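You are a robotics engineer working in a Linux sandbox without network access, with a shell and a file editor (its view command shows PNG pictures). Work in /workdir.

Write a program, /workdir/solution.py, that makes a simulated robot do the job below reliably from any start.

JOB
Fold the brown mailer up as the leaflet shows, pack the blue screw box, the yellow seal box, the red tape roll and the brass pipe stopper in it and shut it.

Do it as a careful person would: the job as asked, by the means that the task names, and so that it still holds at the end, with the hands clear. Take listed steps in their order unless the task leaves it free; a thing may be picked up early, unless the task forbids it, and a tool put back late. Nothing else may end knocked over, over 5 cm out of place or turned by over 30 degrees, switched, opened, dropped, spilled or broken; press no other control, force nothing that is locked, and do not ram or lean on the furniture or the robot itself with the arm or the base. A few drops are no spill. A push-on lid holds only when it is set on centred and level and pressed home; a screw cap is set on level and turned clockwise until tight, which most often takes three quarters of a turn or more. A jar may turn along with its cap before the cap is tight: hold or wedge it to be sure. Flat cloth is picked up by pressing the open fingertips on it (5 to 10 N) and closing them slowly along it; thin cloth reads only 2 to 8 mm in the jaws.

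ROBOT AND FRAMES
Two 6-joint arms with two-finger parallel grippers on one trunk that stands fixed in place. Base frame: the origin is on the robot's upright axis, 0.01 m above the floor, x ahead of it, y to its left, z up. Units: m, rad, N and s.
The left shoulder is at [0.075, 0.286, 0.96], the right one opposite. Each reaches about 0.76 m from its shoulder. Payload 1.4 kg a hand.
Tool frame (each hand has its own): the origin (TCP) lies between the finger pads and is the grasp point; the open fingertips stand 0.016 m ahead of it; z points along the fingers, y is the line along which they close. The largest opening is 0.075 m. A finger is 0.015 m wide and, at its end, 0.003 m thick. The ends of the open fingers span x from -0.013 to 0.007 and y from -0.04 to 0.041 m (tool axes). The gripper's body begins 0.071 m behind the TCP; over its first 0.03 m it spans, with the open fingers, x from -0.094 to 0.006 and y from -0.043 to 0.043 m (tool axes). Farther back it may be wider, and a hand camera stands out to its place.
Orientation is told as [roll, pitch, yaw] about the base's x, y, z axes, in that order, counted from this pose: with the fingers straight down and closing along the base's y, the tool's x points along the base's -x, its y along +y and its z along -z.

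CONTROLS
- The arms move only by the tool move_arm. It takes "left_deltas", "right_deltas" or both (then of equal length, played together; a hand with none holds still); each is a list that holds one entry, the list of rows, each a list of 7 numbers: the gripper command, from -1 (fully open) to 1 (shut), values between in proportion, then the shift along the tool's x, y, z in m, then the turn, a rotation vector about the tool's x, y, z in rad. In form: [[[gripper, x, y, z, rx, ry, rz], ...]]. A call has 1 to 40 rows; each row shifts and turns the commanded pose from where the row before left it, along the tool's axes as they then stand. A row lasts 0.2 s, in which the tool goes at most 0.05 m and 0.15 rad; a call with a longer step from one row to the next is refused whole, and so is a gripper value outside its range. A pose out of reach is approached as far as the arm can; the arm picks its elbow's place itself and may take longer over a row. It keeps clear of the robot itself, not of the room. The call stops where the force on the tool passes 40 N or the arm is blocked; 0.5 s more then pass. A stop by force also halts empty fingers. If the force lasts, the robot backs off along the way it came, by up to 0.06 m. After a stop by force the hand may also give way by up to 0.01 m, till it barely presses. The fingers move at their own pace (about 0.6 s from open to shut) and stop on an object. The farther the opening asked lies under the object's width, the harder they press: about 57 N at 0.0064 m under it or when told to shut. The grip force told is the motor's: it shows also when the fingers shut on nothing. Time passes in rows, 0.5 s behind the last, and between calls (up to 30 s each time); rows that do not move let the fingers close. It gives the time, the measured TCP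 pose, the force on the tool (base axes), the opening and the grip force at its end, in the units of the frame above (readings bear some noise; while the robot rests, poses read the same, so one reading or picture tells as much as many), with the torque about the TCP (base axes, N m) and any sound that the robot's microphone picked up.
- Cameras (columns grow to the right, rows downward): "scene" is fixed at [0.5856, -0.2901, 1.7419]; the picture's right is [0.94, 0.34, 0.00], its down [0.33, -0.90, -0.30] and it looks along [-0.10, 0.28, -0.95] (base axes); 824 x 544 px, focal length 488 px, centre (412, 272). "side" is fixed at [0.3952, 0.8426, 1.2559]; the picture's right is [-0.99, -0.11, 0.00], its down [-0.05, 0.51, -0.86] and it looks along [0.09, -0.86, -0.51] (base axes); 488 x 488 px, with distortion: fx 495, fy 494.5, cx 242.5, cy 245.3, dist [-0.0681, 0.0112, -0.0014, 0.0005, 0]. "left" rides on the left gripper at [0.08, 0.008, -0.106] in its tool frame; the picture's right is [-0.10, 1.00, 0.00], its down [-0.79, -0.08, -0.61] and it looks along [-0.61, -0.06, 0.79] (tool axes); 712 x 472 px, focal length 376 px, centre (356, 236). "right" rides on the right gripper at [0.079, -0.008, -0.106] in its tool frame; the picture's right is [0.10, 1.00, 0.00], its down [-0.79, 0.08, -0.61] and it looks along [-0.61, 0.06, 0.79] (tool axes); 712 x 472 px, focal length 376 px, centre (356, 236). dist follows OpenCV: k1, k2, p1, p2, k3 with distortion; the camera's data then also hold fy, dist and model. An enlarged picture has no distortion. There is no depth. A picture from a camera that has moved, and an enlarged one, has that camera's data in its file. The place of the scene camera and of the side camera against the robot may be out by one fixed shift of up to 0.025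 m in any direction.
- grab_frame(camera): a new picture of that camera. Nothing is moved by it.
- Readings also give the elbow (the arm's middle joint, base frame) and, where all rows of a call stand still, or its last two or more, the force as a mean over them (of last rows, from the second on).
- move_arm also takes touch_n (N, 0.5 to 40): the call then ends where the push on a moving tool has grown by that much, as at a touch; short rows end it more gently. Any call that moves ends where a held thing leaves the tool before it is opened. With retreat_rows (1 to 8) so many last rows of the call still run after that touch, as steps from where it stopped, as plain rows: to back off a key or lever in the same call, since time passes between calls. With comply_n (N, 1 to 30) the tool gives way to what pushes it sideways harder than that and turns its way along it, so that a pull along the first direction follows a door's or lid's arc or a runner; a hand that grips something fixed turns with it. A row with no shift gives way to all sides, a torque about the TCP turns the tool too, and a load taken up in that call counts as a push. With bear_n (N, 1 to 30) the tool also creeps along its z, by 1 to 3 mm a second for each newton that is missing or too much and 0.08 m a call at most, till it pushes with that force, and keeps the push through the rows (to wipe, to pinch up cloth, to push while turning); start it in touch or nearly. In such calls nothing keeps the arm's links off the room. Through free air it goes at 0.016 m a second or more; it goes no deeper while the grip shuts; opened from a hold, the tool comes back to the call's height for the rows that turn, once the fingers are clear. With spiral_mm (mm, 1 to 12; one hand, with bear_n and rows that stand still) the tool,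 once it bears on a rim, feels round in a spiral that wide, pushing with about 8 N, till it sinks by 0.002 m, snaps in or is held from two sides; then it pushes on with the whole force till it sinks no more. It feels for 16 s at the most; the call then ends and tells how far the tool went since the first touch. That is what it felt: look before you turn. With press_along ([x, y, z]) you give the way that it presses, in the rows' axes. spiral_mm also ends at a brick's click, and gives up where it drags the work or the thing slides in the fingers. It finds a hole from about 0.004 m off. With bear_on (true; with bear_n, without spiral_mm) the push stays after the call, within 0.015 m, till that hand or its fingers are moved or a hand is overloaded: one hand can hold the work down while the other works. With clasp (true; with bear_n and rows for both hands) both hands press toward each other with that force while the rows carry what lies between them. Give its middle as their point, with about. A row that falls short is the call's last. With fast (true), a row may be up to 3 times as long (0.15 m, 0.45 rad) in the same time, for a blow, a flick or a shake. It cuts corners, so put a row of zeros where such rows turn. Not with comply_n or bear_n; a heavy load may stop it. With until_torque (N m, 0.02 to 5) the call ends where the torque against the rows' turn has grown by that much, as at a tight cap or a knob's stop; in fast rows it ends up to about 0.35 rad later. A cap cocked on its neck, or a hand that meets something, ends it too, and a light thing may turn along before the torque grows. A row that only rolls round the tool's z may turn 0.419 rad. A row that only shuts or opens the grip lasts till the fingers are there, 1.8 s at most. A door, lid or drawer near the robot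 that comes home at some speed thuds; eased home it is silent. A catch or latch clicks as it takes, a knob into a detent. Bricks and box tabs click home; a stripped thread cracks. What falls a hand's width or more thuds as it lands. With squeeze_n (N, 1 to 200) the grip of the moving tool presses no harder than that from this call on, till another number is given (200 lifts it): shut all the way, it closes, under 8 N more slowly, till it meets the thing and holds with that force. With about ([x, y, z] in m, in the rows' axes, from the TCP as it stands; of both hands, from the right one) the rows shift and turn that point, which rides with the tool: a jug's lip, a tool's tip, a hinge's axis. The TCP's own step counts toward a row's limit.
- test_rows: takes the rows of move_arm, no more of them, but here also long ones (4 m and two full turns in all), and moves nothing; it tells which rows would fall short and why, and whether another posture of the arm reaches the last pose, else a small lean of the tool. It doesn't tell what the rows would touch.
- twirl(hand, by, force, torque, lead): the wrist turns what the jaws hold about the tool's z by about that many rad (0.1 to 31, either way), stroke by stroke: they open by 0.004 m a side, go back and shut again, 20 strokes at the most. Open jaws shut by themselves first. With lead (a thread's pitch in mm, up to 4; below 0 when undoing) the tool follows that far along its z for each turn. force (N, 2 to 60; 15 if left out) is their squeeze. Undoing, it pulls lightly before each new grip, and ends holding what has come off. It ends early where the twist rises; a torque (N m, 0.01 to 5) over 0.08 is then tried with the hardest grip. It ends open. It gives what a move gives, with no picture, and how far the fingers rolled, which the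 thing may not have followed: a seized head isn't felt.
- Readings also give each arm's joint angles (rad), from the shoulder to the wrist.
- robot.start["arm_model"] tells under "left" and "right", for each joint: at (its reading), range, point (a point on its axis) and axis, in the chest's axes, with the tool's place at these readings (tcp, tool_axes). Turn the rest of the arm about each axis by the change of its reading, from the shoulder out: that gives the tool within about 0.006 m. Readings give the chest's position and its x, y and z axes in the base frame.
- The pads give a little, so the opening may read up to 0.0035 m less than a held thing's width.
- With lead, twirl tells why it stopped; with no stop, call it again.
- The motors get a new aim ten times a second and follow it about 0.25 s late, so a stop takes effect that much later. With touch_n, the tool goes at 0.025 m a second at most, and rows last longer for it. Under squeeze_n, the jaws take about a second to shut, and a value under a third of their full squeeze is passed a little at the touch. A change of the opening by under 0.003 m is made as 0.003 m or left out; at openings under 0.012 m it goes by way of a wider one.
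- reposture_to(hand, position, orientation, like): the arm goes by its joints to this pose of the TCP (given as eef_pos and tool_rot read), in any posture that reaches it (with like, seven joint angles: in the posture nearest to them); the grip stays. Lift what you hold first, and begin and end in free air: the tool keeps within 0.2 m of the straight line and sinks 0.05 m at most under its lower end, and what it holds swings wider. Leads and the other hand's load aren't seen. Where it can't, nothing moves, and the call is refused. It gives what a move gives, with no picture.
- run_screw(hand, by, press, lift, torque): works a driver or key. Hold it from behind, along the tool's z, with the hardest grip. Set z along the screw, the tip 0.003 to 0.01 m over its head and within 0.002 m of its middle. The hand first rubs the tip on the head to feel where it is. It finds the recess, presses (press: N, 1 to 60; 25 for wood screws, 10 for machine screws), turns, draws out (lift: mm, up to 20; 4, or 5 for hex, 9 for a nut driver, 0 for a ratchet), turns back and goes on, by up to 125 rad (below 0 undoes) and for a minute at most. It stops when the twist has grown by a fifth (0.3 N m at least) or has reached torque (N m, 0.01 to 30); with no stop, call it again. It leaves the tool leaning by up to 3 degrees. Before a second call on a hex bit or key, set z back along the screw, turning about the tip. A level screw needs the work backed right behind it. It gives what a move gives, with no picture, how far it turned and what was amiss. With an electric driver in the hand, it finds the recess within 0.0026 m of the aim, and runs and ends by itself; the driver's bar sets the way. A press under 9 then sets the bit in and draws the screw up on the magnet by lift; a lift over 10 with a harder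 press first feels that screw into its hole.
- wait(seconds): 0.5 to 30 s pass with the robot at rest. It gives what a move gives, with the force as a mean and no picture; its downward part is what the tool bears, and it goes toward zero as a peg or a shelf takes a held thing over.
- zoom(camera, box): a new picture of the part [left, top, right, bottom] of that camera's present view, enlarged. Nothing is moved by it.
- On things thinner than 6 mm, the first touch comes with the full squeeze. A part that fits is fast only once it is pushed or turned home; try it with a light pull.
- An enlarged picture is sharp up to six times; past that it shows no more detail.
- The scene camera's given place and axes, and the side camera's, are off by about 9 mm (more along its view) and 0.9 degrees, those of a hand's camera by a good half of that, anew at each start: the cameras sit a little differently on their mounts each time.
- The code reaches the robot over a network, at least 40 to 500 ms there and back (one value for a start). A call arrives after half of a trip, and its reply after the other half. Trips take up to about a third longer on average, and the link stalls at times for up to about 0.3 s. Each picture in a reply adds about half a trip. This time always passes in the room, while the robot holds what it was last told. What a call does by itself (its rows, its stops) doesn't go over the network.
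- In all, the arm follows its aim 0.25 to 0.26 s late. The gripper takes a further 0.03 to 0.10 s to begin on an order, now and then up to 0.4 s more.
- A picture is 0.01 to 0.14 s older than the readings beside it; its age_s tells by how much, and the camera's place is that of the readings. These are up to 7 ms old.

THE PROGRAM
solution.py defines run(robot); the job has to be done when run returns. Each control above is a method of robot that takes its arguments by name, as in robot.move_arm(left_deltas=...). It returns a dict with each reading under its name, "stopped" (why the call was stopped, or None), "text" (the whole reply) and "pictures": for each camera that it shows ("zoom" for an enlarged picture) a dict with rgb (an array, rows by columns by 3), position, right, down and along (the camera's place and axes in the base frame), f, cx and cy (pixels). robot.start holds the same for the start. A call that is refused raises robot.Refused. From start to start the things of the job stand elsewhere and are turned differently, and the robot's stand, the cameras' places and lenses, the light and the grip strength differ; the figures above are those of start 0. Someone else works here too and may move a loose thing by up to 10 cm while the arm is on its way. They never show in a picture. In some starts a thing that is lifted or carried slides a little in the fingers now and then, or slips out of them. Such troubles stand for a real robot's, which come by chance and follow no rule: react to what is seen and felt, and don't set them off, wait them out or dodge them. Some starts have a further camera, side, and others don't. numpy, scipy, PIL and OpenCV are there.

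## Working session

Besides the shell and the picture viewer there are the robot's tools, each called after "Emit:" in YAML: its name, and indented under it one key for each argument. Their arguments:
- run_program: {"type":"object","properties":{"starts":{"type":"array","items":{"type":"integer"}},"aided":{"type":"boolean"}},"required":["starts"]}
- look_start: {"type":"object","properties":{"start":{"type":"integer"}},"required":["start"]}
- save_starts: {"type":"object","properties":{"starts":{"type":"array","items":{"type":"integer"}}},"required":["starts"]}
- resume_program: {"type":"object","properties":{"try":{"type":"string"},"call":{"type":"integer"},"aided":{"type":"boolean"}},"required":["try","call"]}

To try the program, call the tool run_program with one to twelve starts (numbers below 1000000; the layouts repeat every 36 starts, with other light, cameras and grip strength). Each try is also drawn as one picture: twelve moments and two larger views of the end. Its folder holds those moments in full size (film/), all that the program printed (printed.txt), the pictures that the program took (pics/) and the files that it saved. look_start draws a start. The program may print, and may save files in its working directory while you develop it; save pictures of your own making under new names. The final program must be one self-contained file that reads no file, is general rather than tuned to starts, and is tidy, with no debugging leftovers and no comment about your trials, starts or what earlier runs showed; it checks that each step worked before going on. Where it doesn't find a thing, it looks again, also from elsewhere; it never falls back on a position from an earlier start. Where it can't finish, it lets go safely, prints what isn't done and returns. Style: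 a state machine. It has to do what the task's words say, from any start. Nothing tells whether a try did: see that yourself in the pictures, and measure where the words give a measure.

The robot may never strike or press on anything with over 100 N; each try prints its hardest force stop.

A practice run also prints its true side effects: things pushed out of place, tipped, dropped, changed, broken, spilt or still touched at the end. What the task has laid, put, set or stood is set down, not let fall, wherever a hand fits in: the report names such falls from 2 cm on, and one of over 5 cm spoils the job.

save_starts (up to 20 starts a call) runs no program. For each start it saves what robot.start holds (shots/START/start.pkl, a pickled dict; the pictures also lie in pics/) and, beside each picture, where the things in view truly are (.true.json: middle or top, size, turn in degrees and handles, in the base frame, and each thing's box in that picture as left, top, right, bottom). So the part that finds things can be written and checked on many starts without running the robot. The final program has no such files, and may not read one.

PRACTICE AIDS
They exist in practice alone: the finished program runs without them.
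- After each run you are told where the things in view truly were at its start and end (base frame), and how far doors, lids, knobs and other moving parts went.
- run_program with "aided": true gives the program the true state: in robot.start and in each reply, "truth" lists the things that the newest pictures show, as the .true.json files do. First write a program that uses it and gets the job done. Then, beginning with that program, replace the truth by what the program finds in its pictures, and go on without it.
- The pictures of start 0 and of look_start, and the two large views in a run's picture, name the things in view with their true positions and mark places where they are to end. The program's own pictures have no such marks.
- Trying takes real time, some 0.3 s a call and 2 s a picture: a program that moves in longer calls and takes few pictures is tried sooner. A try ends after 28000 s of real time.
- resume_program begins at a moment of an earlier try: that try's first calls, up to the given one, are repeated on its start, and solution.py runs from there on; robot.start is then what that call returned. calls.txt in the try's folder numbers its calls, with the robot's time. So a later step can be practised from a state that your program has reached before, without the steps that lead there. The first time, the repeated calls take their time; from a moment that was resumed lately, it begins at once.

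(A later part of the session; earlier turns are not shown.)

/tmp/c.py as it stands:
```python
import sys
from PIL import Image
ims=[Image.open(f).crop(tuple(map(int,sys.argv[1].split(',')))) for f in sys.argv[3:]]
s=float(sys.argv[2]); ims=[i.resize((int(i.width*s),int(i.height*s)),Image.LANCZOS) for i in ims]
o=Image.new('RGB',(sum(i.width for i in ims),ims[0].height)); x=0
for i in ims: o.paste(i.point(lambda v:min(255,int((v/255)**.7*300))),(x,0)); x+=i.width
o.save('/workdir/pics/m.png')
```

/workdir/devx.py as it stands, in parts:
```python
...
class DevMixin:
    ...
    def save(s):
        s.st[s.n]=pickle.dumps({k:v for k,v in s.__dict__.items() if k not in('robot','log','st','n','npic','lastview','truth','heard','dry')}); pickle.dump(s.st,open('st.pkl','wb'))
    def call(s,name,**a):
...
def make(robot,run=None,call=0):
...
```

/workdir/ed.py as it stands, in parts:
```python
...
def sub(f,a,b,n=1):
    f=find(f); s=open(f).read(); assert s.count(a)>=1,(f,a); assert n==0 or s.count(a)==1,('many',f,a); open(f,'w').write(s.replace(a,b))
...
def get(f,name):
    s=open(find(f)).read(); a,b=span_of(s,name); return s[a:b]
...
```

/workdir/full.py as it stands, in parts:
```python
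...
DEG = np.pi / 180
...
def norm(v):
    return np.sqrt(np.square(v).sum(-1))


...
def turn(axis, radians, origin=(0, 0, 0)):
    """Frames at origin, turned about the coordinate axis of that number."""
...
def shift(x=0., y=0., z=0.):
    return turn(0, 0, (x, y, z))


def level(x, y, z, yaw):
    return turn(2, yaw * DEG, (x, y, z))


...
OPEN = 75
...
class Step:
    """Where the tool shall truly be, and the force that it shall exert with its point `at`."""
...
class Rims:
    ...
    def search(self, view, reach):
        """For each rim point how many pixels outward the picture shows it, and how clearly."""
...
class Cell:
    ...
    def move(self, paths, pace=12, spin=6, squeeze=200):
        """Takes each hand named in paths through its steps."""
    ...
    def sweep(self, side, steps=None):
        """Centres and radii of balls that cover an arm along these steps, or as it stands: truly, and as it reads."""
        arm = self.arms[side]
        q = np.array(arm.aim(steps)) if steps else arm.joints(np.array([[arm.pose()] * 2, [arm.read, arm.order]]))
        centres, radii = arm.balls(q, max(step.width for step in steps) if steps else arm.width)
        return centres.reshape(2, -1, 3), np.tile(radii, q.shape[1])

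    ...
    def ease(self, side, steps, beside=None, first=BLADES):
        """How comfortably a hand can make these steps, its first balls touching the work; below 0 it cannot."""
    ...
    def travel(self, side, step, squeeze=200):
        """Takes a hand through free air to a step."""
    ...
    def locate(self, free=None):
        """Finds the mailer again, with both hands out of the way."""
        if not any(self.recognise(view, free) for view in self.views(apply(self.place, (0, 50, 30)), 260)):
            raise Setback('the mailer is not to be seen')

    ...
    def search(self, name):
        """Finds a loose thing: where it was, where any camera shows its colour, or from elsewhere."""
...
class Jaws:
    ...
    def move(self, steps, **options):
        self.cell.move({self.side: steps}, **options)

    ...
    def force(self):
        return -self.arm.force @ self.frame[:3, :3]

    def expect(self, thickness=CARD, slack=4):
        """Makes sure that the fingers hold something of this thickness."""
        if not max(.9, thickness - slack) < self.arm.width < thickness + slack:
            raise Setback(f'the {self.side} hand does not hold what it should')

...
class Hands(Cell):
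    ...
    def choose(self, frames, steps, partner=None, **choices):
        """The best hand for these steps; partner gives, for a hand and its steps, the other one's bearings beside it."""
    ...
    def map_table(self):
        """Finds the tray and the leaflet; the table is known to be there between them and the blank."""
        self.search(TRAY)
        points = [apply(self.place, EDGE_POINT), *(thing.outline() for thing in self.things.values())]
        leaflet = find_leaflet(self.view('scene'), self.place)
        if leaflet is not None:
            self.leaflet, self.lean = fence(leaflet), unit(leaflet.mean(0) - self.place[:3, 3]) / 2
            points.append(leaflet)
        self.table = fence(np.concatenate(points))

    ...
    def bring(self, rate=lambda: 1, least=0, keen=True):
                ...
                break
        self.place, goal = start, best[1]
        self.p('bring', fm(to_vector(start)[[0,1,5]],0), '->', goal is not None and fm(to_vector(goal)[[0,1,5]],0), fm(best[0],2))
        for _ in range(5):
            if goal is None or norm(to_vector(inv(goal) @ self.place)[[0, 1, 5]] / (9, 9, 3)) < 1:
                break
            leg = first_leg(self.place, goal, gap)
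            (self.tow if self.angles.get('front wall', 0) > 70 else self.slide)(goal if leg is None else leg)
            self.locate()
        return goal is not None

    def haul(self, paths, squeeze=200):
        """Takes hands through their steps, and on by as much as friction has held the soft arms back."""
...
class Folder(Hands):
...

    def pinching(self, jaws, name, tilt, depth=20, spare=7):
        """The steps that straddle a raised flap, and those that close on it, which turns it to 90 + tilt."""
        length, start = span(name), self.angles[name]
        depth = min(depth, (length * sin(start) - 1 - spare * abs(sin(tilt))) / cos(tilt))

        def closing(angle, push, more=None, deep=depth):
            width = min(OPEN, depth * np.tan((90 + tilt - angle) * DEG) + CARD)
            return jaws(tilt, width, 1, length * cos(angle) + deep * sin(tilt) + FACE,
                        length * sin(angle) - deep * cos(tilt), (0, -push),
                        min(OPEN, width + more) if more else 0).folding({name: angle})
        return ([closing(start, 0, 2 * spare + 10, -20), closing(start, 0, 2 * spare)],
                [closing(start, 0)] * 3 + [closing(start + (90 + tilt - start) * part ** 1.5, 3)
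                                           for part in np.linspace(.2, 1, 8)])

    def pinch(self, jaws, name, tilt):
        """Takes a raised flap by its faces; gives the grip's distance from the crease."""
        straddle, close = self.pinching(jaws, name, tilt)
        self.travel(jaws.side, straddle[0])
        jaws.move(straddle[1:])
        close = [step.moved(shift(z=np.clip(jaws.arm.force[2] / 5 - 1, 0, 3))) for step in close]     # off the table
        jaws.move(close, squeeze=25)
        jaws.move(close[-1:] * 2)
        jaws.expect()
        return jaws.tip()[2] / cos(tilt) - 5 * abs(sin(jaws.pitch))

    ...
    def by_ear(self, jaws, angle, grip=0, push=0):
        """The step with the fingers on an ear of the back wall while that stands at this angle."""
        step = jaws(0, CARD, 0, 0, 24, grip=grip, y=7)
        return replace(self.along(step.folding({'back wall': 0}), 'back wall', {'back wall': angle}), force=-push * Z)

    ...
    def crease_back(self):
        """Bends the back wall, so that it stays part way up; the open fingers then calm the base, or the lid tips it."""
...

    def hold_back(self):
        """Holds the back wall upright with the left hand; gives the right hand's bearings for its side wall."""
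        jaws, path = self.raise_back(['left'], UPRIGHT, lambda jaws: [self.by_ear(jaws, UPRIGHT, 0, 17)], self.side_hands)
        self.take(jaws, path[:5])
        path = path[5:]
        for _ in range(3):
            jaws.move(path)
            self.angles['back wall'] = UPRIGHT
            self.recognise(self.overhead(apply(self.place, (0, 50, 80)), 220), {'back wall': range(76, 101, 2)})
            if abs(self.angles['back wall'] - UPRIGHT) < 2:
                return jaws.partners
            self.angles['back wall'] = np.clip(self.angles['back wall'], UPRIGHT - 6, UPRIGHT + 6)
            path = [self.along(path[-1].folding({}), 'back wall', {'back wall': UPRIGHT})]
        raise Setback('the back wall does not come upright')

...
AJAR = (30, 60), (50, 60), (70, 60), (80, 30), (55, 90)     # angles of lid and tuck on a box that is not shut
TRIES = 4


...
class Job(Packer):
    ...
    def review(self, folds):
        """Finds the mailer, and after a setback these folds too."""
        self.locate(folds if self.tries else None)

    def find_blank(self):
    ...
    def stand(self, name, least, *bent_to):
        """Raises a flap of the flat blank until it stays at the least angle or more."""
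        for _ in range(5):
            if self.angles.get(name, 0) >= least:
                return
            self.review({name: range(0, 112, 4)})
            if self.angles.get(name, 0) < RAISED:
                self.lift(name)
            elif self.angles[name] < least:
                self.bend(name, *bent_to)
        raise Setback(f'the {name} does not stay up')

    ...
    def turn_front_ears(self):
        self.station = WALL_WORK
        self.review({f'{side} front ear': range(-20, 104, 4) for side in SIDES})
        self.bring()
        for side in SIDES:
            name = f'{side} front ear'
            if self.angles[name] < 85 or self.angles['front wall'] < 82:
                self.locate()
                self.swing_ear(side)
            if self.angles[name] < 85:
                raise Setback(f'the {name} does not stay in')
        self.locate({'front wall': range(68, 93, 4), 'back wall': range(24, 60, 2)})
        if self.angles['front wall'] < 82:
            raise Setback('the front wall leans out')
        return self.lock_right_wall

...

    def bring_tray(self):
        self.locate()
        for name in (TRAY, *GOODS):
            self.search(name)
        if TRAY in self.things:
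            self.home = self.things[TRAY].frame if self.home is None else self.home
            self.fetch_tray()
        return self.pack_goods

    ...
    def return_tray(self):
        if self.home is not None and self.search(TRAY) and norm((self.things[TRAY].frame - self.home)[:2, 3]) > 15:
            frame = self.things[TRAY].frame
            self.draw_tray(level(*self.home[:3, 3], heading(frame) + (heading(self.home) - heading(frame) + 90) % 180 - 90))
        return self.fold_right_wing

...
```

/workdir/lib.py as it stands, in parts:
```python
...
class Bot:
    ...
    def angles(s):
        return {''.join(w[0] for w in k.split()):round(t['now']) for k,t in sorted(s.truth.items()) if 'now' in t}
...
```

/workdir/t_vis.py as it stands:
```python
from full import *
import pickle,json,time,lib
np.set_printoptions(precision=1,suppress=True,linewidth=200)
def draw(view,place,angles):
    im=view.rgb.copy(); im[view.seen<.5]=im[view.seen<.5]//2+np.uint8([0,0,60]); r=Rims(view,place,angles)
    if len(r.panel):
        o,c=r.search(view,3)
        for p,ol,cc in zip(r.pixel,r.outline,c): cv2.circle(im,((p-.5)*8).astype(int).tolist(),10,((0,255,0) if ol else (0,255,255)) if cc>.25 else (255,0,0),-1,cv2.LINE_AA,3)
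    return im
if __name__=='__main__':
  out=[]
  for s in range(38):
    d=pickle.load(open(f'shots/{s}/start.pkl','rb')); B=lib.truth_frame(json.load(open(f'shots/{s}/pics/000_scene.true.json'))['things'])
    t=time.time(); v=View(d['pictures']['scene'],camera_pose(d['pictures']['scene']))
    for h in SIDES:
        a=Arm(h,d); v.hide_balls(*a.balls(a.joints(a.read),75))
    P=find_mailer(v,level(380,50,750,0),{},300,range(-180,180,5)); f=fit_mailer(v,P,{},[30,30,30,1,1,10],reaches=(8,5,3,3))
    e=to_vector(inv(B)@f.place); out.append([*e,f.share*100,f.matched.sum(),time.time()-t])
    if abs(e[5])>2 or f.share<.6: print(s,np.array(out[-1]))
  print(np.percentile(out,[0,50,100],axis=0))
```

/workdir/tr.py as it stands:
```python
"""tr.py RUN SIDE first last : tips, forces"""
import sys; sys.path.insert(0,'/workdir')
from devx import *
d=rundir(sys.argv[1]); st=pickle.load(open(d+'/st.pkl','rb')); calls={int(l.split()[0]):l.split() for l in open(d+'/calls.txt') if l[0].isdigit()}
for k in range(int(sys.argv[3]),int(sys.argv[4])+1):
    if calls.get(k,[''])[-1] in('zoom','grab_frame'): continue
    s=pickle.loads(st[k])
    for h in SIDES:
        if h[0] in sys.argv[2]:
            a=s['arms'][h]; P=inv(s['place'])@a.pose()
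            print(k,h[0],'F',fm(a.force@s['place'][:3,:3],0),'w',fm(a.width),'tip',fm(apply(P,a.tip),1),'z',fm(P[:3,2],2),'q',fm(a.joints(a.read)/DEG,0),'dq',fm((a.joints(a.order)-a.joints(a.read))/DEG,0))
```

```bash
cd /workdir && ./sl 104_start13 lock_right_wall 90 150 | grep -v 'head pan' | head -40; python3 tr.py 104/13 l 294 306; cat src/20_arm.py | sed -n 1,200p
```

```text
== 263 lock_right_wall
V44 c264 0.85/532 d 0 0 -0 0 | fw87 lfe94 liw23
choose left -1 -47 -90 80 0 ease 0.20 | -1 42 93 30 | -1 30 165 0
V45 c268 0.86/339 d 2 2 0 1 bw=90/5 | fw87 lfe94 liw23 rbe99
S46 c275 raised lfe94 riw11 row81 rwt-3 @2 3 0 y-0 t1
  c280 STOP stopped in row 3 (right hand): the held thing left the tool; the commanded pose is now the measured one
S47 c283 roll lbe88 lfe94 riw124 rwt50 @1 3 -1 y1 t0
  c286 heard click, click
S48 c288 press 9 18 [-11.7 -60.4  66.2] [ -2.3   0.2 -18.2] lbe88 lfe94 riw97 rwt83 @0 3 -1 y1 t0
S49 c291 press 9 24 [-12.4 -59.8  65. ] [ -2.9  -0.3 -24. ] lbe88 lfe94 riw86 rwt94 @0 3 -1 y1 t0
  c292 STOP stopped in row 3 (right hand): the held thing left the tool; the commanded pose is now the measured one
== 297 lock_left_wall
V50 c300 0.86/419 d -2 -0 -0 3 | fw88 lbe87 lfe94 liw23
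choose right -1 39 93 10 0 ease 0.20 | 1 -42 -93 30 | 1 -25 -165 0
!! 306 the left hand does not hold what it should
   at lock_left_wall lock_wall raise_side pinch expect
S51 c307 failed fw88 liw18 lwt-2 riw88 rwt93 @5 2 -0 y-1 t0
== 313 lock_left_wall
V52 c314 0.87/425 d 1 2 0 0 low=0/41 liw=18/55 | fw88 lbe87 lfe94 liw18
choose right -1 39 93 10 0 ease 0.20 | 1 -42 -93 30 | 1 -25 -165 0
S53 c323 raised liw8 low83 lwt-4 riw88 rwt92 @0 2 2 y0 t1
  c328 STOP stopped in row 3 (left hand): the held thing left the tool; the commanded pose is now the measured one
S54 c331 roll liw124 lwt51 riw88 rwt92 @2 4 -0 y0 t0
  c334 heard click, click
  c334 STOP stopped in row 3 (left hand): the held thing left the tool; the commanded pose is now the measured one
S55 c337 press 9 18 [-9.9 53.8 68.1] [ -2.    5.2 -14.9] liw100 lwt81 rwt92 @2 6 -0 y0 t0
S56 c340 press 9 24 [-10.7  53.2  68. ] [ -3.    3.  -21.3] liw97 lwt83 rwt92 @2 6 -0 y0 t0
S57 c343 press 9 27 [-10.3  54.   67.1] [ -1.5   2.2 -21. ] liw93 lwt87 rwt92 @2 6 -0 y0 t0
S58 c346 press 9 30 [-10.6  53.7  66.5] [ -1.8   3.7 -25. ] liw86 lwt94 riw88 rwt92 @2 6 -0 y0 t0
294 l F -0 -0 0 w 40.0 tip -98.2 20.7 24.3 z -0.00 0.65 -0.76 q 22 23 136 -15 108 23 dq -0 -0 -0 -1 0 -0
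295 l F 1 -1 -0 w 40.0 tip -98.8 13.2 95.9 z -0.00 0.61 -0.79 q 22 10 129 7 107 23 dq 0 -1 0 -2 1 0
296 l F 1 0 -1 w 40.0 tip -98.6 13.6 96.4 z -0.00 0.61 -0.79 q 22 10 129 7 107 23 dq 0 -1 0 -2 1 0
297 l F -0 -1 0 w 40.0 tip -99.6 13.5 96.3 z -0.01 0.61 -0.79 q 22 10 129 7 107 23 dq 0 -1 0 -2 1 0
298 l F 0 0 -1 w 75.1 tip -349.7 -217.6 225.7 z -0.19 0.05 -0.98 q -61 -36 127 79 93 83 dq 0 0 0 0 0 0
299 l F 0 0 -0 w 75.1 tip -349.5 -217.6 225.7 z -0.19 0.05 -0.98 q -61 -36 127 79 93 83 dq 0 0 0 0 0 0
301 l F -0 -0 -1 w 75.1 tip -358.6 -200.8 224.0 z -0.18 0.06 -0.98 q -61 -36 127 79 93 83 dq 0 0 0 0 0 0
302 l F 1 1 1 w 75.1 tip -357.9 -200.1 224.2 z -0.18 0.06 -0.98 q -61 -36 127 79 93 83 dq 0 0 0 0 0 0
303 l F -0 -0 -0 w 44.0 tip -223.8 1.0 52.5 z 0.38 0.43 -0.82 q -18 14 136 5 63 5 dq -0 0 0 -0 -0 -1
304 l F -3 -1 1 w 34.4 tip -216.9 2.2 13.1 z 0.33 0.43 -0.84 q -15 21 139 -6 67 8 dq 0 1 0 -0 -3 1
305 l F -0 -0 -0 w 0.0 tip -186.9 -3.8 37.4 z 0.37 0.41 -0.83 q -10 16 139 -1 68 12 dq -0 0 0 0 0 -0
306 l F -1 -0 -2 w 0.0 tip -187.3 -3.9 37.2 z 0.37 0.41 -0.83 q -10 16 139 -1 68 12 dq -0 0 0 0 0 -0
# ---------------------------------------------------------------- arms

SIDES = ('left', 'right')
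OPEN = 75
TIP = np.array([0, 0, 17.2])
PALM = np.array([7, 0, -66.])
SERVO = np.array([250, 300, 200, 12.8, 12.8, 10.2])         # N m / rad
STRAIN = .31        # rad; a joint that gives way much farther counts as blocked
STIFFNESS = 3.5     # N / mm of a hand that presses straight down
FLEX = np.array([.04, .04, .04, .35, .45, .4]) * DEG        # behind the motors, per N m
PLAY = np.array([.1, .1, .15, .2, .2, .2]) * DEG
MASSES = [(1, 1.47, (0, 0, 130)), (2, .98, (120, 0, 55)), (3, .47, (60, 0, 50)),
          (4, .4, (35, 0, 0)), (5, .75, (5, 0, 75))]
TRUNK = [((-200, -432, 790), (166, 432, 882)), ((-140, -40, 0), (5, 40, 2000))]
FINGER = np.array([(1, 1, 12, 3), (3, 3, -4, 4), (-17, 3, -4, 4), (0, 6, -22, 6), (-33, 6, -22, 6),
                   (-2, 8, -40, 8), (-25, 8, -40, 8), (-49, 8, -40, 8), (-5, 11, -58, 11),
                   (-45, 11, -58, 11), (-85, 11, -62, 11), (-3, 13, -76, 12), (-45, 13, -76, 12),
                   (-87, 13, -76, 12)], float)
ENDS, BLADES = 3, 17      # so many of an arm's balls, the first ones, cover its load and fingertips, and its blades
CAMERA = 53             # the number of the ball that covers its camera


@dataclass
class Step:
    """Where the tool shall truly be, and the force that it shall exert with its point `at`."""
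    pose: np.ndarray
    width: float
    force: np.ndarray = field(default_factory=lambda: np.zeros(3))
    at: np.ndarray = field(default_factory=lambda: TIP)
    angles: dict = field(default_factory=dict)      # the folds that have changed by this step
    place: np.ndarray = None                        # where the mailer has been drawn to by then

    def moved(self, by):
        return replace(self, pose=by @ self.pose)

    def back(self, distance, width):
        return replace(self, pose=self.pose @ shift(z=-distance), width=width, force=np.zeros(3))

    def folding(self, angles):
        return replace(self, angles=angles)


def rod(a, b, radius, count):
    return np.c_[np.linspace(a, b, count), np.full(count, radius)]


WRIST = np.r_[rod((-44, 0, -105), (-44, 0, -170), 30, 4), rod((0, 0, -125), (60, 0, -125), 8, 4), [(89, 0, -118, 24)]]
LIMBS = [(3, rod((74, 0, 45), (74, 0, 85), 32, 3)), (3, rod((0, 0, 0), (40, 0, 50), 38, 3)),
         (2, rod((10, 0, 60), (215, 0, 60), 35, 7)), (1, rod((0, 0, 90), (0, 0, 264), 42, 5))]


def hand_balls(width, load=0):
    half = np.r_[FINGER + [0, width / 2, 0, 0], [(x, y, -76, 12) for x in (-3, -30, -60, -87) for y in (10, 32)]]
    return np.r_[[(0, 0, 6, load)], np.stack([half, half * [1, -1, 1, 1]], 1).reshape(-1, 4), WRIST]


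def carried(frames, point):
    return (frames[..., :3, :3] @ np.asarray(point, float)[..., None])[..., 0] + frames[..., :3, 3]


class Arm:
    """Kinematics, give and calibration of one arm; all of it works on stacks of poses too."""

    def __init__(self, side, start):
        self.side = side
        self.sign = 1 if side == 'left' else -1
        self.shoulder = np.array([60, 300 * self.sign, 960.])
        self.low, self.high = np.delete(start['arm_model'][side]['range'], 2, 0).T
        self.offset, self.flex, self.tip = np.zeros(6), FLEX, TIP
        self.note(start)
        self.mount = inv(self.read) @ camera_pose(start['pictures'][side])
        self.drawn_mount = self.mount.copy()
        self.order, self.opening, self.squeeze = self.read, self.width, 200
        self.load = 0       # radius of the thing that the hand carries

    def note(self, reply):
        def reading(name):
            return np.array(reply[f'{self.side}_{name}'])
        self.read = shift(*reading('eef_pos') * 1000)
        self.read[:3, :3] = Rotation.from_euler('xyz', reading('tool_rot')).as_matrix() * [-1, 1, -1]
        self.force, self.torque = reading('ft_force'), reading('wrist_torque')
        self.width = float(reading('width')) * 1000

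    def links(self, q):
        s, q = self.sign, np.moveaxis(q, -1, 0)
        out = [turn(2, -s * q[0], self.shoulder)]
        for step in (turn(1, q[1], (20, 0, 0)), turn(1, q[2] - np.pi / 2, (0, 0, 264)),
                     turn(1, q[3], (245, 0, 60)), turn(2, s * (q[4] - np.pi / 2), (74, 0, 0)),
                     turn(1, np.pi / 2) @ turn(2, -s * q[5]), shift(44, 0, 166.3)):
            out.append(out[-1] @ step)
        return out

    def tool(self, q):
        return self.links(q)[-1]

    def joints(self, pose):
        s, x, z = self.sign, pose[..., :3, 0], pose[..., :3, 2]
        wrist = pose[..., :3, 3] - 44 * x - 166.3 * z - self.shoulder
        outward = unit(wrist * [1, 1, 0])
        across = cross(Z, outward)
        lean = np.clip(dot(z, across), -1, 1)
        link = unit(z - lean[..., None] * across)
        under = cross(across, link)
        far, high = dot(wrist - 74 * link, outward) - 20, (wrist - 74 * link)[..., 2]
        upper, fore = 264, np.hypot(245, 60)
        bend = np.arccos(np.clip((far ** 2 + high ** 2 - upper ** 2 - fore ** 2) / (2 * upper * fore), -1, 1))
        second = np.arctan2(far, high) - np.arctan2(fore * np.sin(bend), upper + fore * np.cos(bend))
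        third = bend + np.arctan2(60, 245)
        return np.stack([-s * np.arctan2(outward[..., 1], outward[..., 0]), second, third,
                         np.arctan2(-link[..., 2], dot(link, outward)) - second - third + np.pi / 2,
                         np.pi / 2 + s * np.arcsin(lean),
                         -s * np.arctan2(dot(cross(under, x), z), dot(under, x))], -1)

    def leeway(self, q):
        """How far, in rad, the joints are from their stops and the elbow from being stretched."""
        return np.minimum(np.minimum(q - self.low, self.high - q).min(-1), q[..., 2] - .5)

    def torques(self, links, point, force, torque=(0, 0, 0)):
        s = self.sign
        lines = [(2, -s), (1, 1), (1, 1), (1, 1), (2, s), (2, -s)]
        return np.stack([k * dot(link[..., :3, i], cross(point - link[..., :3, 3], force) / 1000 + torque)
                         for link, (i, k) in zip(links, lines)], -1)

    def sag(self, q, load=0.):
        """What the joints truly stand at beyond their readings."""
        links = self.links(q)
        for k, mass, centre in MASSES:
            load = load + self.torques(links, carried(links[k], centre), -9.81 * mass * Z) * (np.arange(6) <= k)
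        return self.offset + self.flex * load + PLAY * np.tanh(load / .2)

    def pose(self, loaded=True):
        """The tool's true pose by the last readings."""
        q = self.joints(self.read)
        load = self.torques(self.links(q), self.read[:3, 3], self.force, self.torque)
        return self.tool(q + self.sag(q, load * loaded))

    def aim(self, steps):
        """For each step the true joint angles, and those that have to be ordered for it."""
        poses = np.array([step.pose for step in steps])
        q = self.joints(poses)
        load = self.torques(self.links(q), carried(poses, [step.at for step in steps]),
                            -np.array([step.force for step in steps]))
        load /= np.maximum(1, abs(load / SERVO).max(-1, keepdims=True) / STRAIN)
        return q, q - self.sag(q, load) - load / SERVO

    def balls(self, q, width):
        """Centres and radii of balls that cover the arm, from the fingertips up."""
        parts, links = [(6, hand_balls(width, self.load)), *LIMBS], self.links(q)
        return (np.concatenate([carried(links[k][..., None, :, :], part[:, :3]) for k, part in parts], -2),
                np.concatenate([part[:, 3] for _, part in parts]))
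```

```bash
cd /workdir && cat ed.py | head -40; cat rs; python3 - <<'E'
from ed import *
sub('70','def pinching(self, jaws, name, tilt, depth=20, spare=7):','def pinching(self, jaws, name, tilt, depth=20, spare=9):')
sub('70','''        jaws.move(close[-1:] * 2)
        jaws.expect()
''','''        jaws.move(close[-1:] * 2)
        jaws.expect(slack=9)
''')
sub('70','step = jaws(0, CARD, 0, 0, 24, grip=grip, y=7)','step = jaws(0, CARD, 0, 0, 22, grip=grip, y=12)')
sub('70','''        path = path[5:]
        for _ in range(3):
''','''        self.see('ear', (-60, 60, 30), 90)
        path = path[5:]
        for _ in range(3):
''')
sub('70','''    def hold_back(self):''','''    def right_blank(self):
        """Presses the left side flap down, for a lid that has swung back may have tipped the blank up."""
        def steps(jaws):
            return [jaws(0, 10, 0, 0, z, (0, -push)) for z, push in ((140, 0), *[(FACE, 6)] * 8, (10, 0), (85, 0))]
        jaws = self.choose([shift(-140)], steps, pitches=range(-30, 31, 15))
        self.travel(jaws.side, steps(jaws)[0])
        jaws.move(steps(jaws)[1:], pace=6)

    def hold_back(self):''')
sub('90','''        self.locate(folds if self.tries else None)
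''','''        if self.tries and 'back wall' in folds:
            self.right_blank()
        self.locate(folds if self.tries else None)
''')
sub('90','''        self.locate()
        self.crease_back()
        self.locate({'back wall': range(0, 60, 2)})
''','''        self.review(LEANING)
        self.crease_back()
        self.locate(LEANING)
''')
sub('90',"""self.review({f'{side} front ear': range(-20, 104, 4) for side in SIDES})""","""self.review({**LEANING, **{f'{side} front ear': range(-20, 104, 4) for side in SIDES}})""")
sub('90','''TRIES = 4
''','''LEANING = {'back wall': range(0, 60, 2)}
TRIES = 5
''')
sub('90','''            self.review({name: range(0, 112, 4)})
            if self.angles.get(name, 0) < RAISED:''','''            self.locate({name: range(0, 112, 4)} if self.tries or self.angles.get(name, 0) > 60 else None)
            if self.angles.get(name, 0) < RAISED:''')
sub('90','''        self.search(TRAY)
        return self.lift_edges''','''        if self.search(TRAY):
            self.home = self.things[TRAY].frame
        return self.lift_edges''')
sub('90','''            self.home = self.things[TRAY].frame if self.home is None else self.home
''','''            if self.home is None or not self.tries and self.tray_offset() > 40:     # someone has moved it
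                self.home = self.things[TRAY].frame
''')
sub('90','''norm((self.things[TRAY].frame - self.home)[:2, 3]) > 15:''','''self.tray_offset() > 15:''')
sub('90','''    def bring_tray(self):''','''    def tray_offset(self):
        return norm((self.things[TRAY].frame - self.home)[:2, 3])

    def bring_tray(self):''')
E
./rs 107/35 325 lock_right_wall 2 lock_right_wall
```

```text
import re
def sub(f,a,b,n=1):
    f=find(f); s=open(f).read(); assert s.count(a)>=1,(f,a); assert n==0 or s.count(a)==1,('many',f,a); open(f,'w').write(s.replace(a,b))
def find(f):
    import glob; return glob.glob(f'/workdir/src/{f}*')[0] if f[0].isdigit() else '/workdir/'+f
def span_of(s,name):
    m=re.search(r'^( *)(@\w+\n *)?(def|class) '+name+r'\b.*\n',s,re.M); assert m,name
    e=re.search(r'^ {0,%d}\S'%len(m[1]),s[m.end():],re.M); end=m.end()+e.start() if e else len(s)
    return m.start(),len(s[:end].rstrip('\n'))+1
def put(f,name,text):
    f=find(f); s=open(f).read(); a,b=span_of(s,name); open(f,'w').write(s[:a]+text.strip('\n')+'\n'+s[b:] if text else s[:a]+s[b:].lstrip('\n'))
def get(f,name):
    s=open(find(f)).read(); a,b=span_of(s,name); return s[a:b]
if __name__=='__main__':
    import sys,glob
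    for n in sys.argv[1:]:
        for f in sorted(glob.glob('/workdir/src/*.py')):
            try: t=get(f[9:],n)
            except AssertionError: continue
            print('#',f[13:15]); print(t)
#!/bin/sh
# rs RUN CALL STATE [maxfails] [last] [extra code]
cat > /workdir/solution.py <<F
import sys; sys.path.insert(0,'/workdir')
from devx import *
def run(robot):
    c=make(robot,'$1',$2); ${6:-pass}
    go(c,'$3',${4:-1},'$5')
F
cd /workdir; python3 build.py
```

Emit:
resume_program:
  try: "107_start35"
  call: 325
  aided: true

```text
start 35: the program ran to its end; ended at 1015 s after 0 calls; force stops 0; side effects: none; picture: runs/108_start35/film.png
truly, at the start (base frame, m): brown mailer middle [0.268, 0.253, 0.748], turned -62.0 degrees; blue screw box middle [0.664, 0.053, 0.758], turned 69.0 degrees; brown mailer inside top [0.271, 0.255, 0.749], turned -62.0 degrees; yellow seal box middle [0.586, 0.021, 0.758], turned 69.0 degrees; red tape roll middle [0.696, -0.033, 0.758], turned 65.0 degrees; brass pipe stopper middle [0.734, 0.031, 0.76], turned 65.0 degrees; brown mailer right outer wall middle [0.327, 0.142, 0.748], turned to -0.0 degrees (shut 90.0, open 0.0); brown mailer right front ear middle [0.245, 0.11, 0.748], turned to -0.0 degrees (shut 90.0, open 0.0); brown mailer right wall top middle [0.344, 0.11, 0.748], turned to 0.0 degrees (shut 90.0, open 0.0); brown mailer front wall middle [0.189, 0.211, 0.748], turned to 0.0 degrees (shut 90.0, open 0.0); brown mailer right back ear middle [0.399, 0.193, 0.748], turned to 0.0 degrees (shut 90.0, open 0.0); brown mailer right inner wall middle [0.361, 0.079, 0.748], turned to 0.0 degrees (shut 90.0, open 0.0); brown mailer back wall middle [0.346, 0.295, 0.748],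 turned to -0.0 degrees (shut 90.0, open 0.0); brown mailer right lid wing middle [0.473, 0.243, 0.748], turned to 0.0 degrees (shut 90.0, open 0.0); brown mailer left outer wall middle [0.208, 0.364, 0.748], turned to -0.0 degrees (shut 90.0, open 0.0); brown mailer left front ear middle [0.136, 0.313, 0.748], turned to -0.0 degrees (shut 90.0, open 0.0)
truly, at the end (base frame, m): brown mailer middle [0.413, 0.092, 0.748], turned -85.0 degrees; blue screw box middle [0.693, 0.037, 0.758], turned 63.0 degrees; brown mailer inside top [0.417, 0.093, 0.749], turned -85.0 degrees; yellow seal box middle [0.613, 0.014, 0.758], turned 62.0 degrees; red tape roll middle [0.715, -0.052, 0.758], turned 58.0 degrees; brass pipe stopper middle [0.76, 0.007, 0.76], turned 59.0 degrees; brown mailer left inner wall middle [0.395, 0.286, 0.76], turned to 22.3 degrees (shut 90.0, open 0.0); brown mailer left wall top middle [0.398, 0.254, 0.748], turned to 0.3 degrees (shut 90.0, open 0.0); brown mailer left front ear middle [0.372, 0.177, 0.781], turned to 94.5 degrees (shut 90.0, open 0.0); brown mailer left outer wall middle [0.402, 0.218, 0.748], turned to -0.0 degrees (shut 90.0, open 0.0); brown mailer front wall middle [0.355, 0.087, 0.78], turned to 86.3 degrees (shut 90.0, open 0.0); brown mailer left back ear middle [0.472, 0.185, 0.786], turned to 96.3 degrees (shut 90.0, open 0.0)
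truly, parts that move: brown mailer right outer wall turns from 90 (shut) to 0 (open) degrees: -0 at the start, -0.1 to 0.7 on the way, 0 at the end; brown mailer right front ear turns from 90 (shut) to 0 (open) degrees: -0 at the start, -20.6 to 158.8 on the way, 94.3 at the end; brown mailer right wall top turns from 90 (shut) to 0 (open) degrees: 0 at the start, -0.1 to 0.6 on the way, 0.3 at the end; brown mailer front wall turns from 90 (shut) to 0 (open) degrees: 0 at the start, 0 to 145.5 on the way, 86.3 at the end; brown mailer right back ear turns from 90 (shut) to 0 (open) degrees: 0 at the start, 0 to 168.7 on the way, 87.9 at the end; brown mailer right inner wall turns from 90 (shut) to 0 (open) degrees: 0 at the start, 0 to 45.6 on the way, 22.9 at the end; brown mailer back wall turns from 90 (shut) to 0 (open) degrees: -0 at the start, -0.1 to 79 on the way, 35.8 at the end; brown mailer right lid wing turns from 90 (shut) to 0 (open) degrees: 0 at the start, 0 to 0.8 on the way, 0.8 at the end
The mailer is folded, packed and shut.
```

```bash
cd /workdir && ./rs 107/35 325 lock_right_wall 2 lock_left_wall
```

```text
(no output)
```

Emit:
resume_program:
  try: "107_start35"
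  call: 325
  aided: true

```text
start 35: the program ran to its end; ended at 1162 s after 61 calls; force stops 0; side effects: none; picture: runs/109_start35/film.png
truly, at the start (base frame, m): brown mailer middle [0.268, 0.253, 0.748], turned -62.0 degrees; blue screw box middle [0.664, 0.053, 0.758], turned 69.0 degrees; brown mailer inside top [0.271, 0.255, 0.749], turned -62.0 degrees; yellow seal box middle [0.586, 0.021, 0.758], turned 69.0 degrees; red tape roll middle [0.696, -0.033, 0.758], turned 65.0 degrees; brass pipe stopper middle [0.734, 0.031, 0.76], turned 65.0 degrees; brown mailer right outer wall middle [0.327, 0.142, 0.748], turned to -0.0 degrees (shut 90.0, open 0.0); brown mailer right front ear middle [0.245, 0.11, 0.748], turned to -0.0 degrees (shut 90.0, open 0.0); brown mailer right wall top middle [0.344, 0.11, 0.748], turned to 0.0 degrees (shut 90.0, open 0.0); brown mailer front wall middle [0.189, 0.211, 0.748], turned to 0.0 degrees (shut 90.0, open 0.0); brown mailer right back ear middle [0.399, 0.193, 0.748], turned to 0.0 degrees (shut 90.0, open 0.0); brown mailer right inner wall middle [0.361, 0.079, 0.748], turned to 0.0 degrees (shut 90.0, open 0.0); brown mailer back wall middle [0.346, 0.295, 0.748], turned to -0.0 degrees (shut 90.0, open 0.0); brown mailer right lid wing middle [0.473, 0.243, 0.748], turned to 0.0 degrees (shut 90.0, open 0.0); brown mailer left outer wall middle [0.208, 0.364, 0.748], turned to -0.0 degrees (shut 90.0, open 0.0); brown mailer left front ear middle [0.136, 0.313, 0.748], turned to -0.0 degrees (shut 90.0, open 0.0)
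truly, at the end (base frame, m): brown mailer middle [0.406, 0.096, 0.748], turned -78.0 degrees; blue screw box middle [0.693, 0.037, 0.758], turned 63.0 degrees; brown mailer inside top [0.41, 0.097, 0.749], turned -78.0 degrees; yellow seal box middle [0.613, 0.014, 0.758], turned 62.0 degrees; red tape roll middle [0.715, -0.052, 0.758], turned 58.0 degrees; brass pipe stopper middle [0.76, 0.007, 0.76], turned 59.0 degrees; brown mailer right wall top middle [0.426, 0.008, 0.813], turned to 90.8 degrees (shut 90.0, open 0.0); brown mailer right lid wing middle [0.49, 0.006, 0.868], turned to 0.7 degrees (shut 90.0, open 0.0); brown mailer left lid wing middle [0.445, 0.213, 0.868], turned to 0.3 degrees (shut 90.0, open 0.0); brown mailer right inner wall middle [0.425, 0.012, 0.781], turned to 88.6 degrees (shut 90.0, open 0.0); brown mailer right back ear middle [0.458, 0.015, 0.78], turned to 89.5 degrees (shut 90.0, open 0.0); brown mailer right outer wall middle [0.426, 0.005, 0.781], turned to 89.6 degrees (shut 90.0, open 0.0); brown mailer left back ear middle [0.419, 0.192, 0.78], turned to 87.4 degrees (shut 90.0, open 0.0); brown mailer right front ear middle [0.394, 0.001, 0.78], turned to 89.5 degrees (shut 90.0, open 0.0); brown mailer left front ear middle [0.356, 0.175, 0.78], turned to 94.5 degrees (shut 90.0, open 0.0); brown mailer lid middle [0.467, 0.109, 0.868], turned to -0.5 degrees (shut 90.0, open 0.0)
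truly, parts that move: brown mailer right outer wall turns from 90 (shut) to 0 (open) degrees: -0 at the start, -0 to 90.4 on the way, 89.6 at the end; brown mailer right front ear turns from 90 (shut) to 0 (open) degrees: -0 at the start, -0 to 94.1 on the way, 89.5 at the end; brown mailer right wall top turns from 90 (shut) to 0 (open) degrees: 0 at the start, -3.6 to 91.8 on the way, 90.8 at the end; brown mailer front wall turns from 90 (shut) to 0 (open) degrees: 0 at the start, 0 to 89 on the way, 84.7 at the end; brown mailer right back ear turns from 90 (shut) to 0 (open) degrees: 0 at the start, 0 to 91.2 on the way, 89.5 at the end; brown mailer right inner wall turns from 90 (shut) to 0 (open) degrees: 0 at the start, 0 to 138 on the way, 88.6 at the end; brown mailer back wall turns from 90 (shut) to 0 (open) degrees: -0 at the start, -0 to 87.8 on the way, 87.4 at the end; brown mailer right lid wing turns from 90 (shut) to 0 (open) degrees: 0 at the start, 0 to 0.8 on the way, 0.7 at the end
Setback in lock_right_wall: the back wall does not come upright
The mailer is folded, packed and shut.
```

```bash
cd /workdir && cut -c1-170 runs/109_start35/log.txt; python3 tr.py 109/35 l 327 334
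```

```text
== 325 lock_right_wall
V0 c326 0.91/573 d -0 0 -0 -0 | fw86 lbe96 lfe94 liw22
choose left -1 -47 -90 80 0 ease 0.23 | -1 45 93 30 | -1 30 165 0
  c327 travel err 1.2 -1.3 -3.9 -0.1 0.0 -0.3
S1 c329 ear bw36 fw86 lfe94 liw22 rbe88 @13 19 -4 y-2 t0
V2 c331 0.88/331 d 2 1 1 3 bw=85/5 | bw85 fw86 lbe86 lfe94 liw22 rbe88
V3 c333 0.88/348 d -0 0 -0 0 bw=83/5 | bw84 fw87 lbe86 lfe94 liw22 rbe88
V4 c335 0.88/368 d -0 -0 0 0 bw=81/6 | bw81 lbe86 lfe95 liw22 rbe88
!! 335 the back wall does not come upright
   at lock_right_wall hold_back
S5 c336 failed bw81 lbe86 lfe95 liw22 rbe88 @11 20 -5 y-1 t0
== 339 lock_right_wall
choose left -1 30 -140 0 0 ease 0.25
  c340 travel err 0.3 0.1 -4.4 0.0 0.2 -0.3
V6 c344 0.87/552 d 1 -8 -0 0 bw=36/12 row=2/42 riw=22/54 | fw84 lbe86 lfe94 liw22
choose left -1 -47 -90 80 0 ease 0.19 | -1 45 93 30 | -1 30 165 0
S7 c347 ear bw37 fw84 lfe94 liw22 rbe88 @11 19 -4 y-1 t0
V8 c349 0.89/339 d 1 1 -0 2 bw=87/5 | bw87 fw84 lbe87 lfe94 liw22 rbe88
V9 c351 0.89/344 d -1 0 1 0 bw=87/4 | bw88 fw85 lbe87 lfe94 liw22 rbe88
  c352 travel err -1.8 4.6 -0.8 -0.1 0.2 -0.2
S10 c358 raised bw88 lbe87 lfe95 rfe94 riw8 row82 rwt-4 @11 20 -3 y-0 t1
  c363 STOP stopped in row 3 (right hand): the held thing left the tool; the commanded pose is now the measured one
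S11 c366 roll lbe87 lfe94 riw124 rwt50 @10 22 -5 y-0 t0
  c369 heard click, click
S12 c371 press 10 18 [-11.8 -55.6  66.7] [ -3.2  -2.3 -19.4] bw88 lbe87 lfe94 riw100 rwt80 @10 22 -5 y-0 t0
S13 c375 press 5 18 [-18.  -58.2  66.7] [  1.   -1.1 -18. ] bw87 lbe87 lfe94 riw98 rwt82 @10 22 -5 y-0 t0
S14 c378 press 5 24 [-16.4 -58.2  65.3] [ -0.8  -1.7 -22.7] bw87 lbe87 lfe94 @10 22 -5 y-0 t0
S15 c381 press 5 27 [-16.5 -58.6  63.9] [ -0.5  -0.4 -27.1] bw87 lbe87 lfe94 rwt92 @10 22 -5 y-0 t0
== 386 <lambda>
327 l F -0 -1 -0 w 59.5 tip -89.2 54.2 96.1 z -0.00 0.26 -0.97 q 18 25 99 36 97 21 dq -0 1 -0 -1 -0 -1
328 l F 0 0 1 w 2.0 tip -89.6 66.7 45.1 z -0.00 -0.20 -0.98 q 13 59 57 69 87 16 dq -0 1 -1 -0 -0 -0
330 l F 1 3 17 w 2.0 tip -89.0 14.6 28.7 z 0.02 0.62 -0.79 q 26 16 142 -16 108 23 dq -0 2 1 6 -0 -1
332 l F 2 4 19 w 2.2 tip -88.2 21.3 29.8 z 0.06 0.68 -0.73 q 28 16 145 -24 111 23 dq -0 2 1 8 -1 -1
334 l F 0 6 19 w 2.2 tip -88.1 24.2 31.8 z 0.06 0.77 -0.64 q 30 17 151 -37 115 23 dq -0 2 1 10 -2 -1
```

```bash
cd /workdir && cat > solution.py <<'E'
import sys; sys.path.insert(0,'/workdir')
from devx import *
from PIL import Image
def run(robot):
    c=make(robot,'109/35',331)
    print(list(robot.start['pictures']))
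    Image.fromarray(c.call('grab_frame',camera='left')['pictures']['left']['rgb']).save('a.png')
    a=c.arms['left']; print(a.force@c.place[:3,:3], a.torque@c.place[:3,:3])
    try: Image.fromarray(c.call('grab_frame',camera='side')['pictures']['side']['rgb']).save('c.png')
    except Exception as e: print(e)
    best=[]
    for x,y,z,p,yaw in product((40,80,120),(-20,0,20),(90,110,130),(0,20,35),(150,165,180,195,210)):
        s=Step(c.place@level(x,y,z,yaw)@turn(1,-p*DEG)@turn(1,np.pi),OPEN)
        best.append((min(.1,c.ease('right',[s],c.sweep('left'),0))+p/1000-abs(yaw-180)/2000-z/10000,s))
    e,s=max(best,key=lambda b:b[0]); print(e)
    c.travel('right',s)
    Image.fromarray(c.call('grab_frame',camera='right')['pictures']['right']['rgb']).save('b.png')
E
```

```text
(no output)
```

Emit:
resume_program:
  try: "109_start35"
  call: 331

```text
start 35: the program ran to its end; ended at 1040 s after 4 calls; force stops 0; side effects: order box left back ear is still touched; order box left front ear is still touched; picture: runs/110_start35/film.png
truly, at the start (base frame, m): brown mailer middle [0.268, 0.253, 0.748], turned -62.0 degrees; blue screw box middle [0.664, 0.053, 0.758], turned 69.0 degrees; brown mailer inside top [0.271, 0.255, 0.749], turned -62.0 degrees; yellow seal box middle [0.586, 0.021, 0.758], turned 69.0 degrees; red tape roll middle [0.696, -0.033, 0.758], turned 65.0 degrees; brass pipe stopper middle [0.734, 0.031, 0.76], turned 65.0 degrees; brown mailer right outer wall middle [0.327, 0.142, 0.748], turned to -0.0 degrees (shut 90.0, open 0.0); brown mailer right front ear middle [0.245, 0.11, 0.748], turned to -0.0 degrees (shut 90.0, open 0.0); brown mailer right wall top middle [0.344, 0.11, 0.748], turned to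 0.0 degrees (shut 90.0, open 0.0); brown mailer front wall middle [0.189, 0.211, 0.748], turned to 0.0 degrees (shut 90.0, open 0.0); brown mailer right back ear middle [0.399, 0.193, 0.748], turned to 0.0 degrees (shut 90.0, open 0.0); brown mailer right inner wall middle [0.361, 0.079, 0.748], turned to 0.0 degrees (shut 90.0, open 0.0); brown mailer back wall middle [0.346, 0.295, 0.748], turned to -0.0 degrees (shut 90.0, open 0.0); brown mailer right lid wing middle [0.473, 0.243, 0.748], turned to 0.0 degrees (shut 90.0, open 0.0); brown mailer left outer wall middle [0.208, 0.364, 0.748], turned to -0.0 degrees (shut 90.0, open 0.0); brown mailer left front ear middle [0.136, 0.313, 0.748], turned to -0.0 degrees (shut 90.0, open 0.0)
truly, at the end (base frame, m): brown mailer middle [0.414, 0.091, 0.748], turned -82.0 degrees; blue screw box middle [0.693, 0.037, 0.758], turned 63.0 degrees; brown mailer inside top [0.418, 0.092, 0.75], turned -82.0 degrees; yellow seal box middle [0.613, 0.014, 0.758], turned 62.0 degrees; red tape roll middle [0.715, -0.052, 0.758], turned 58.0 degrees; brass pipe stopper middle [0.76, 0.007, 0.76], turned 59.0 degrees; brown mailer left back ear middle [0.434, 0.187, 0.781], turned to 85.9 degrees (shut 90.0, open 0.0); brown mailer left front ear middle [0.367, 0.173, 0.781], turned to 94.2 degrees (shut 90.0, open 0.0); brown mailer left outer wall middle [0.395, 0.216, 0.748], turned to 0.3 degrees (shut 90.0, open 0.0); brown mailer left wall top middle [0.39, 0.251, 0.748], turned to 0.3 degrees (shut 90.0, open 0.0); brown mailer right front ear middle [0.393, -0.001, 0.781], turned to 94.1 degrees (shut 90.0, open 0.0); brown mailer front wall middle [0.356, 0.083, 0.78], turned to 86.1 degrees (shut 90.0, open 0.0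); brown mailer right back ear middle [0.461, 0.006, 0.781], turned to 87.9 degrees (shut 90.0, open 0.0); brown mailer lid middle [0.48, 0.101, 0.868], turned to -0.3 degrees (shut 90.0, open 0.0); brown mailer left lid wing middle [0.464, 0.206, 0.868], turned to 0.3 degrees (shut 90.0, open 0.0); brown mailer left inner wall middle [0.385, 0.284, 0.761], turned to 22.3 degrees (shut 90.0, open 0.0)
truly, parts that move: brown mailer right outer wall turns from 90 (shut) to 0 (open) degrees: -0 at the start, -0 to -0 on the way, -0 at the end; brown mailer right front ear turns from 90 (shut) to 0 (open) degrees: -0 at the start, -0 to 94.1 on the way, 94.1 at the end; brown mailer right wall top turns from 90 (shut) to 0 (open) degrees: 0 at the start, 0 to 0 on the way, 0 at the end; brown mailer front wall turns from 90 (shut) to 0 (open) degrees: 0 at the start, 0 to 86.3 on the way, 86.1 at the end; brown mailer right back ear turns from 90 (shut) to 0 (open) degrees: 0 at the start, 0 to 87.9 on the way, 87.9 at the end; brown mailer right inner wall turns from 90 (shut) to 0 (open) degrees: 0 at the start, 0 to 0 on the way, 0 at the end; brown mailer back wall turns from 90 (shut) to 0 (open) degrees: -0 at the start, -0 to 85.2 on the way, 85.2 at the end; brown mailer right lid wing turns from 90 (shut) to 0 (open) degrees: 0 at the start, 0 to 0 on the way, 0 at the end
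['zoom']
[ 1.1  2.6 16.7] [-1.   0.   0.1]
0.126
```

```bash
cd /workdir && ls runs/110_start35; python3 /tmp/c.py 0,0,712,472 1.1 runs/110_start35/[ab].png
```

```text
a.png
b.png
c.png
calls.txt
film
film.png
log.txt
pics
printed.txt
solution.py
st.pkl
start.pkl
```

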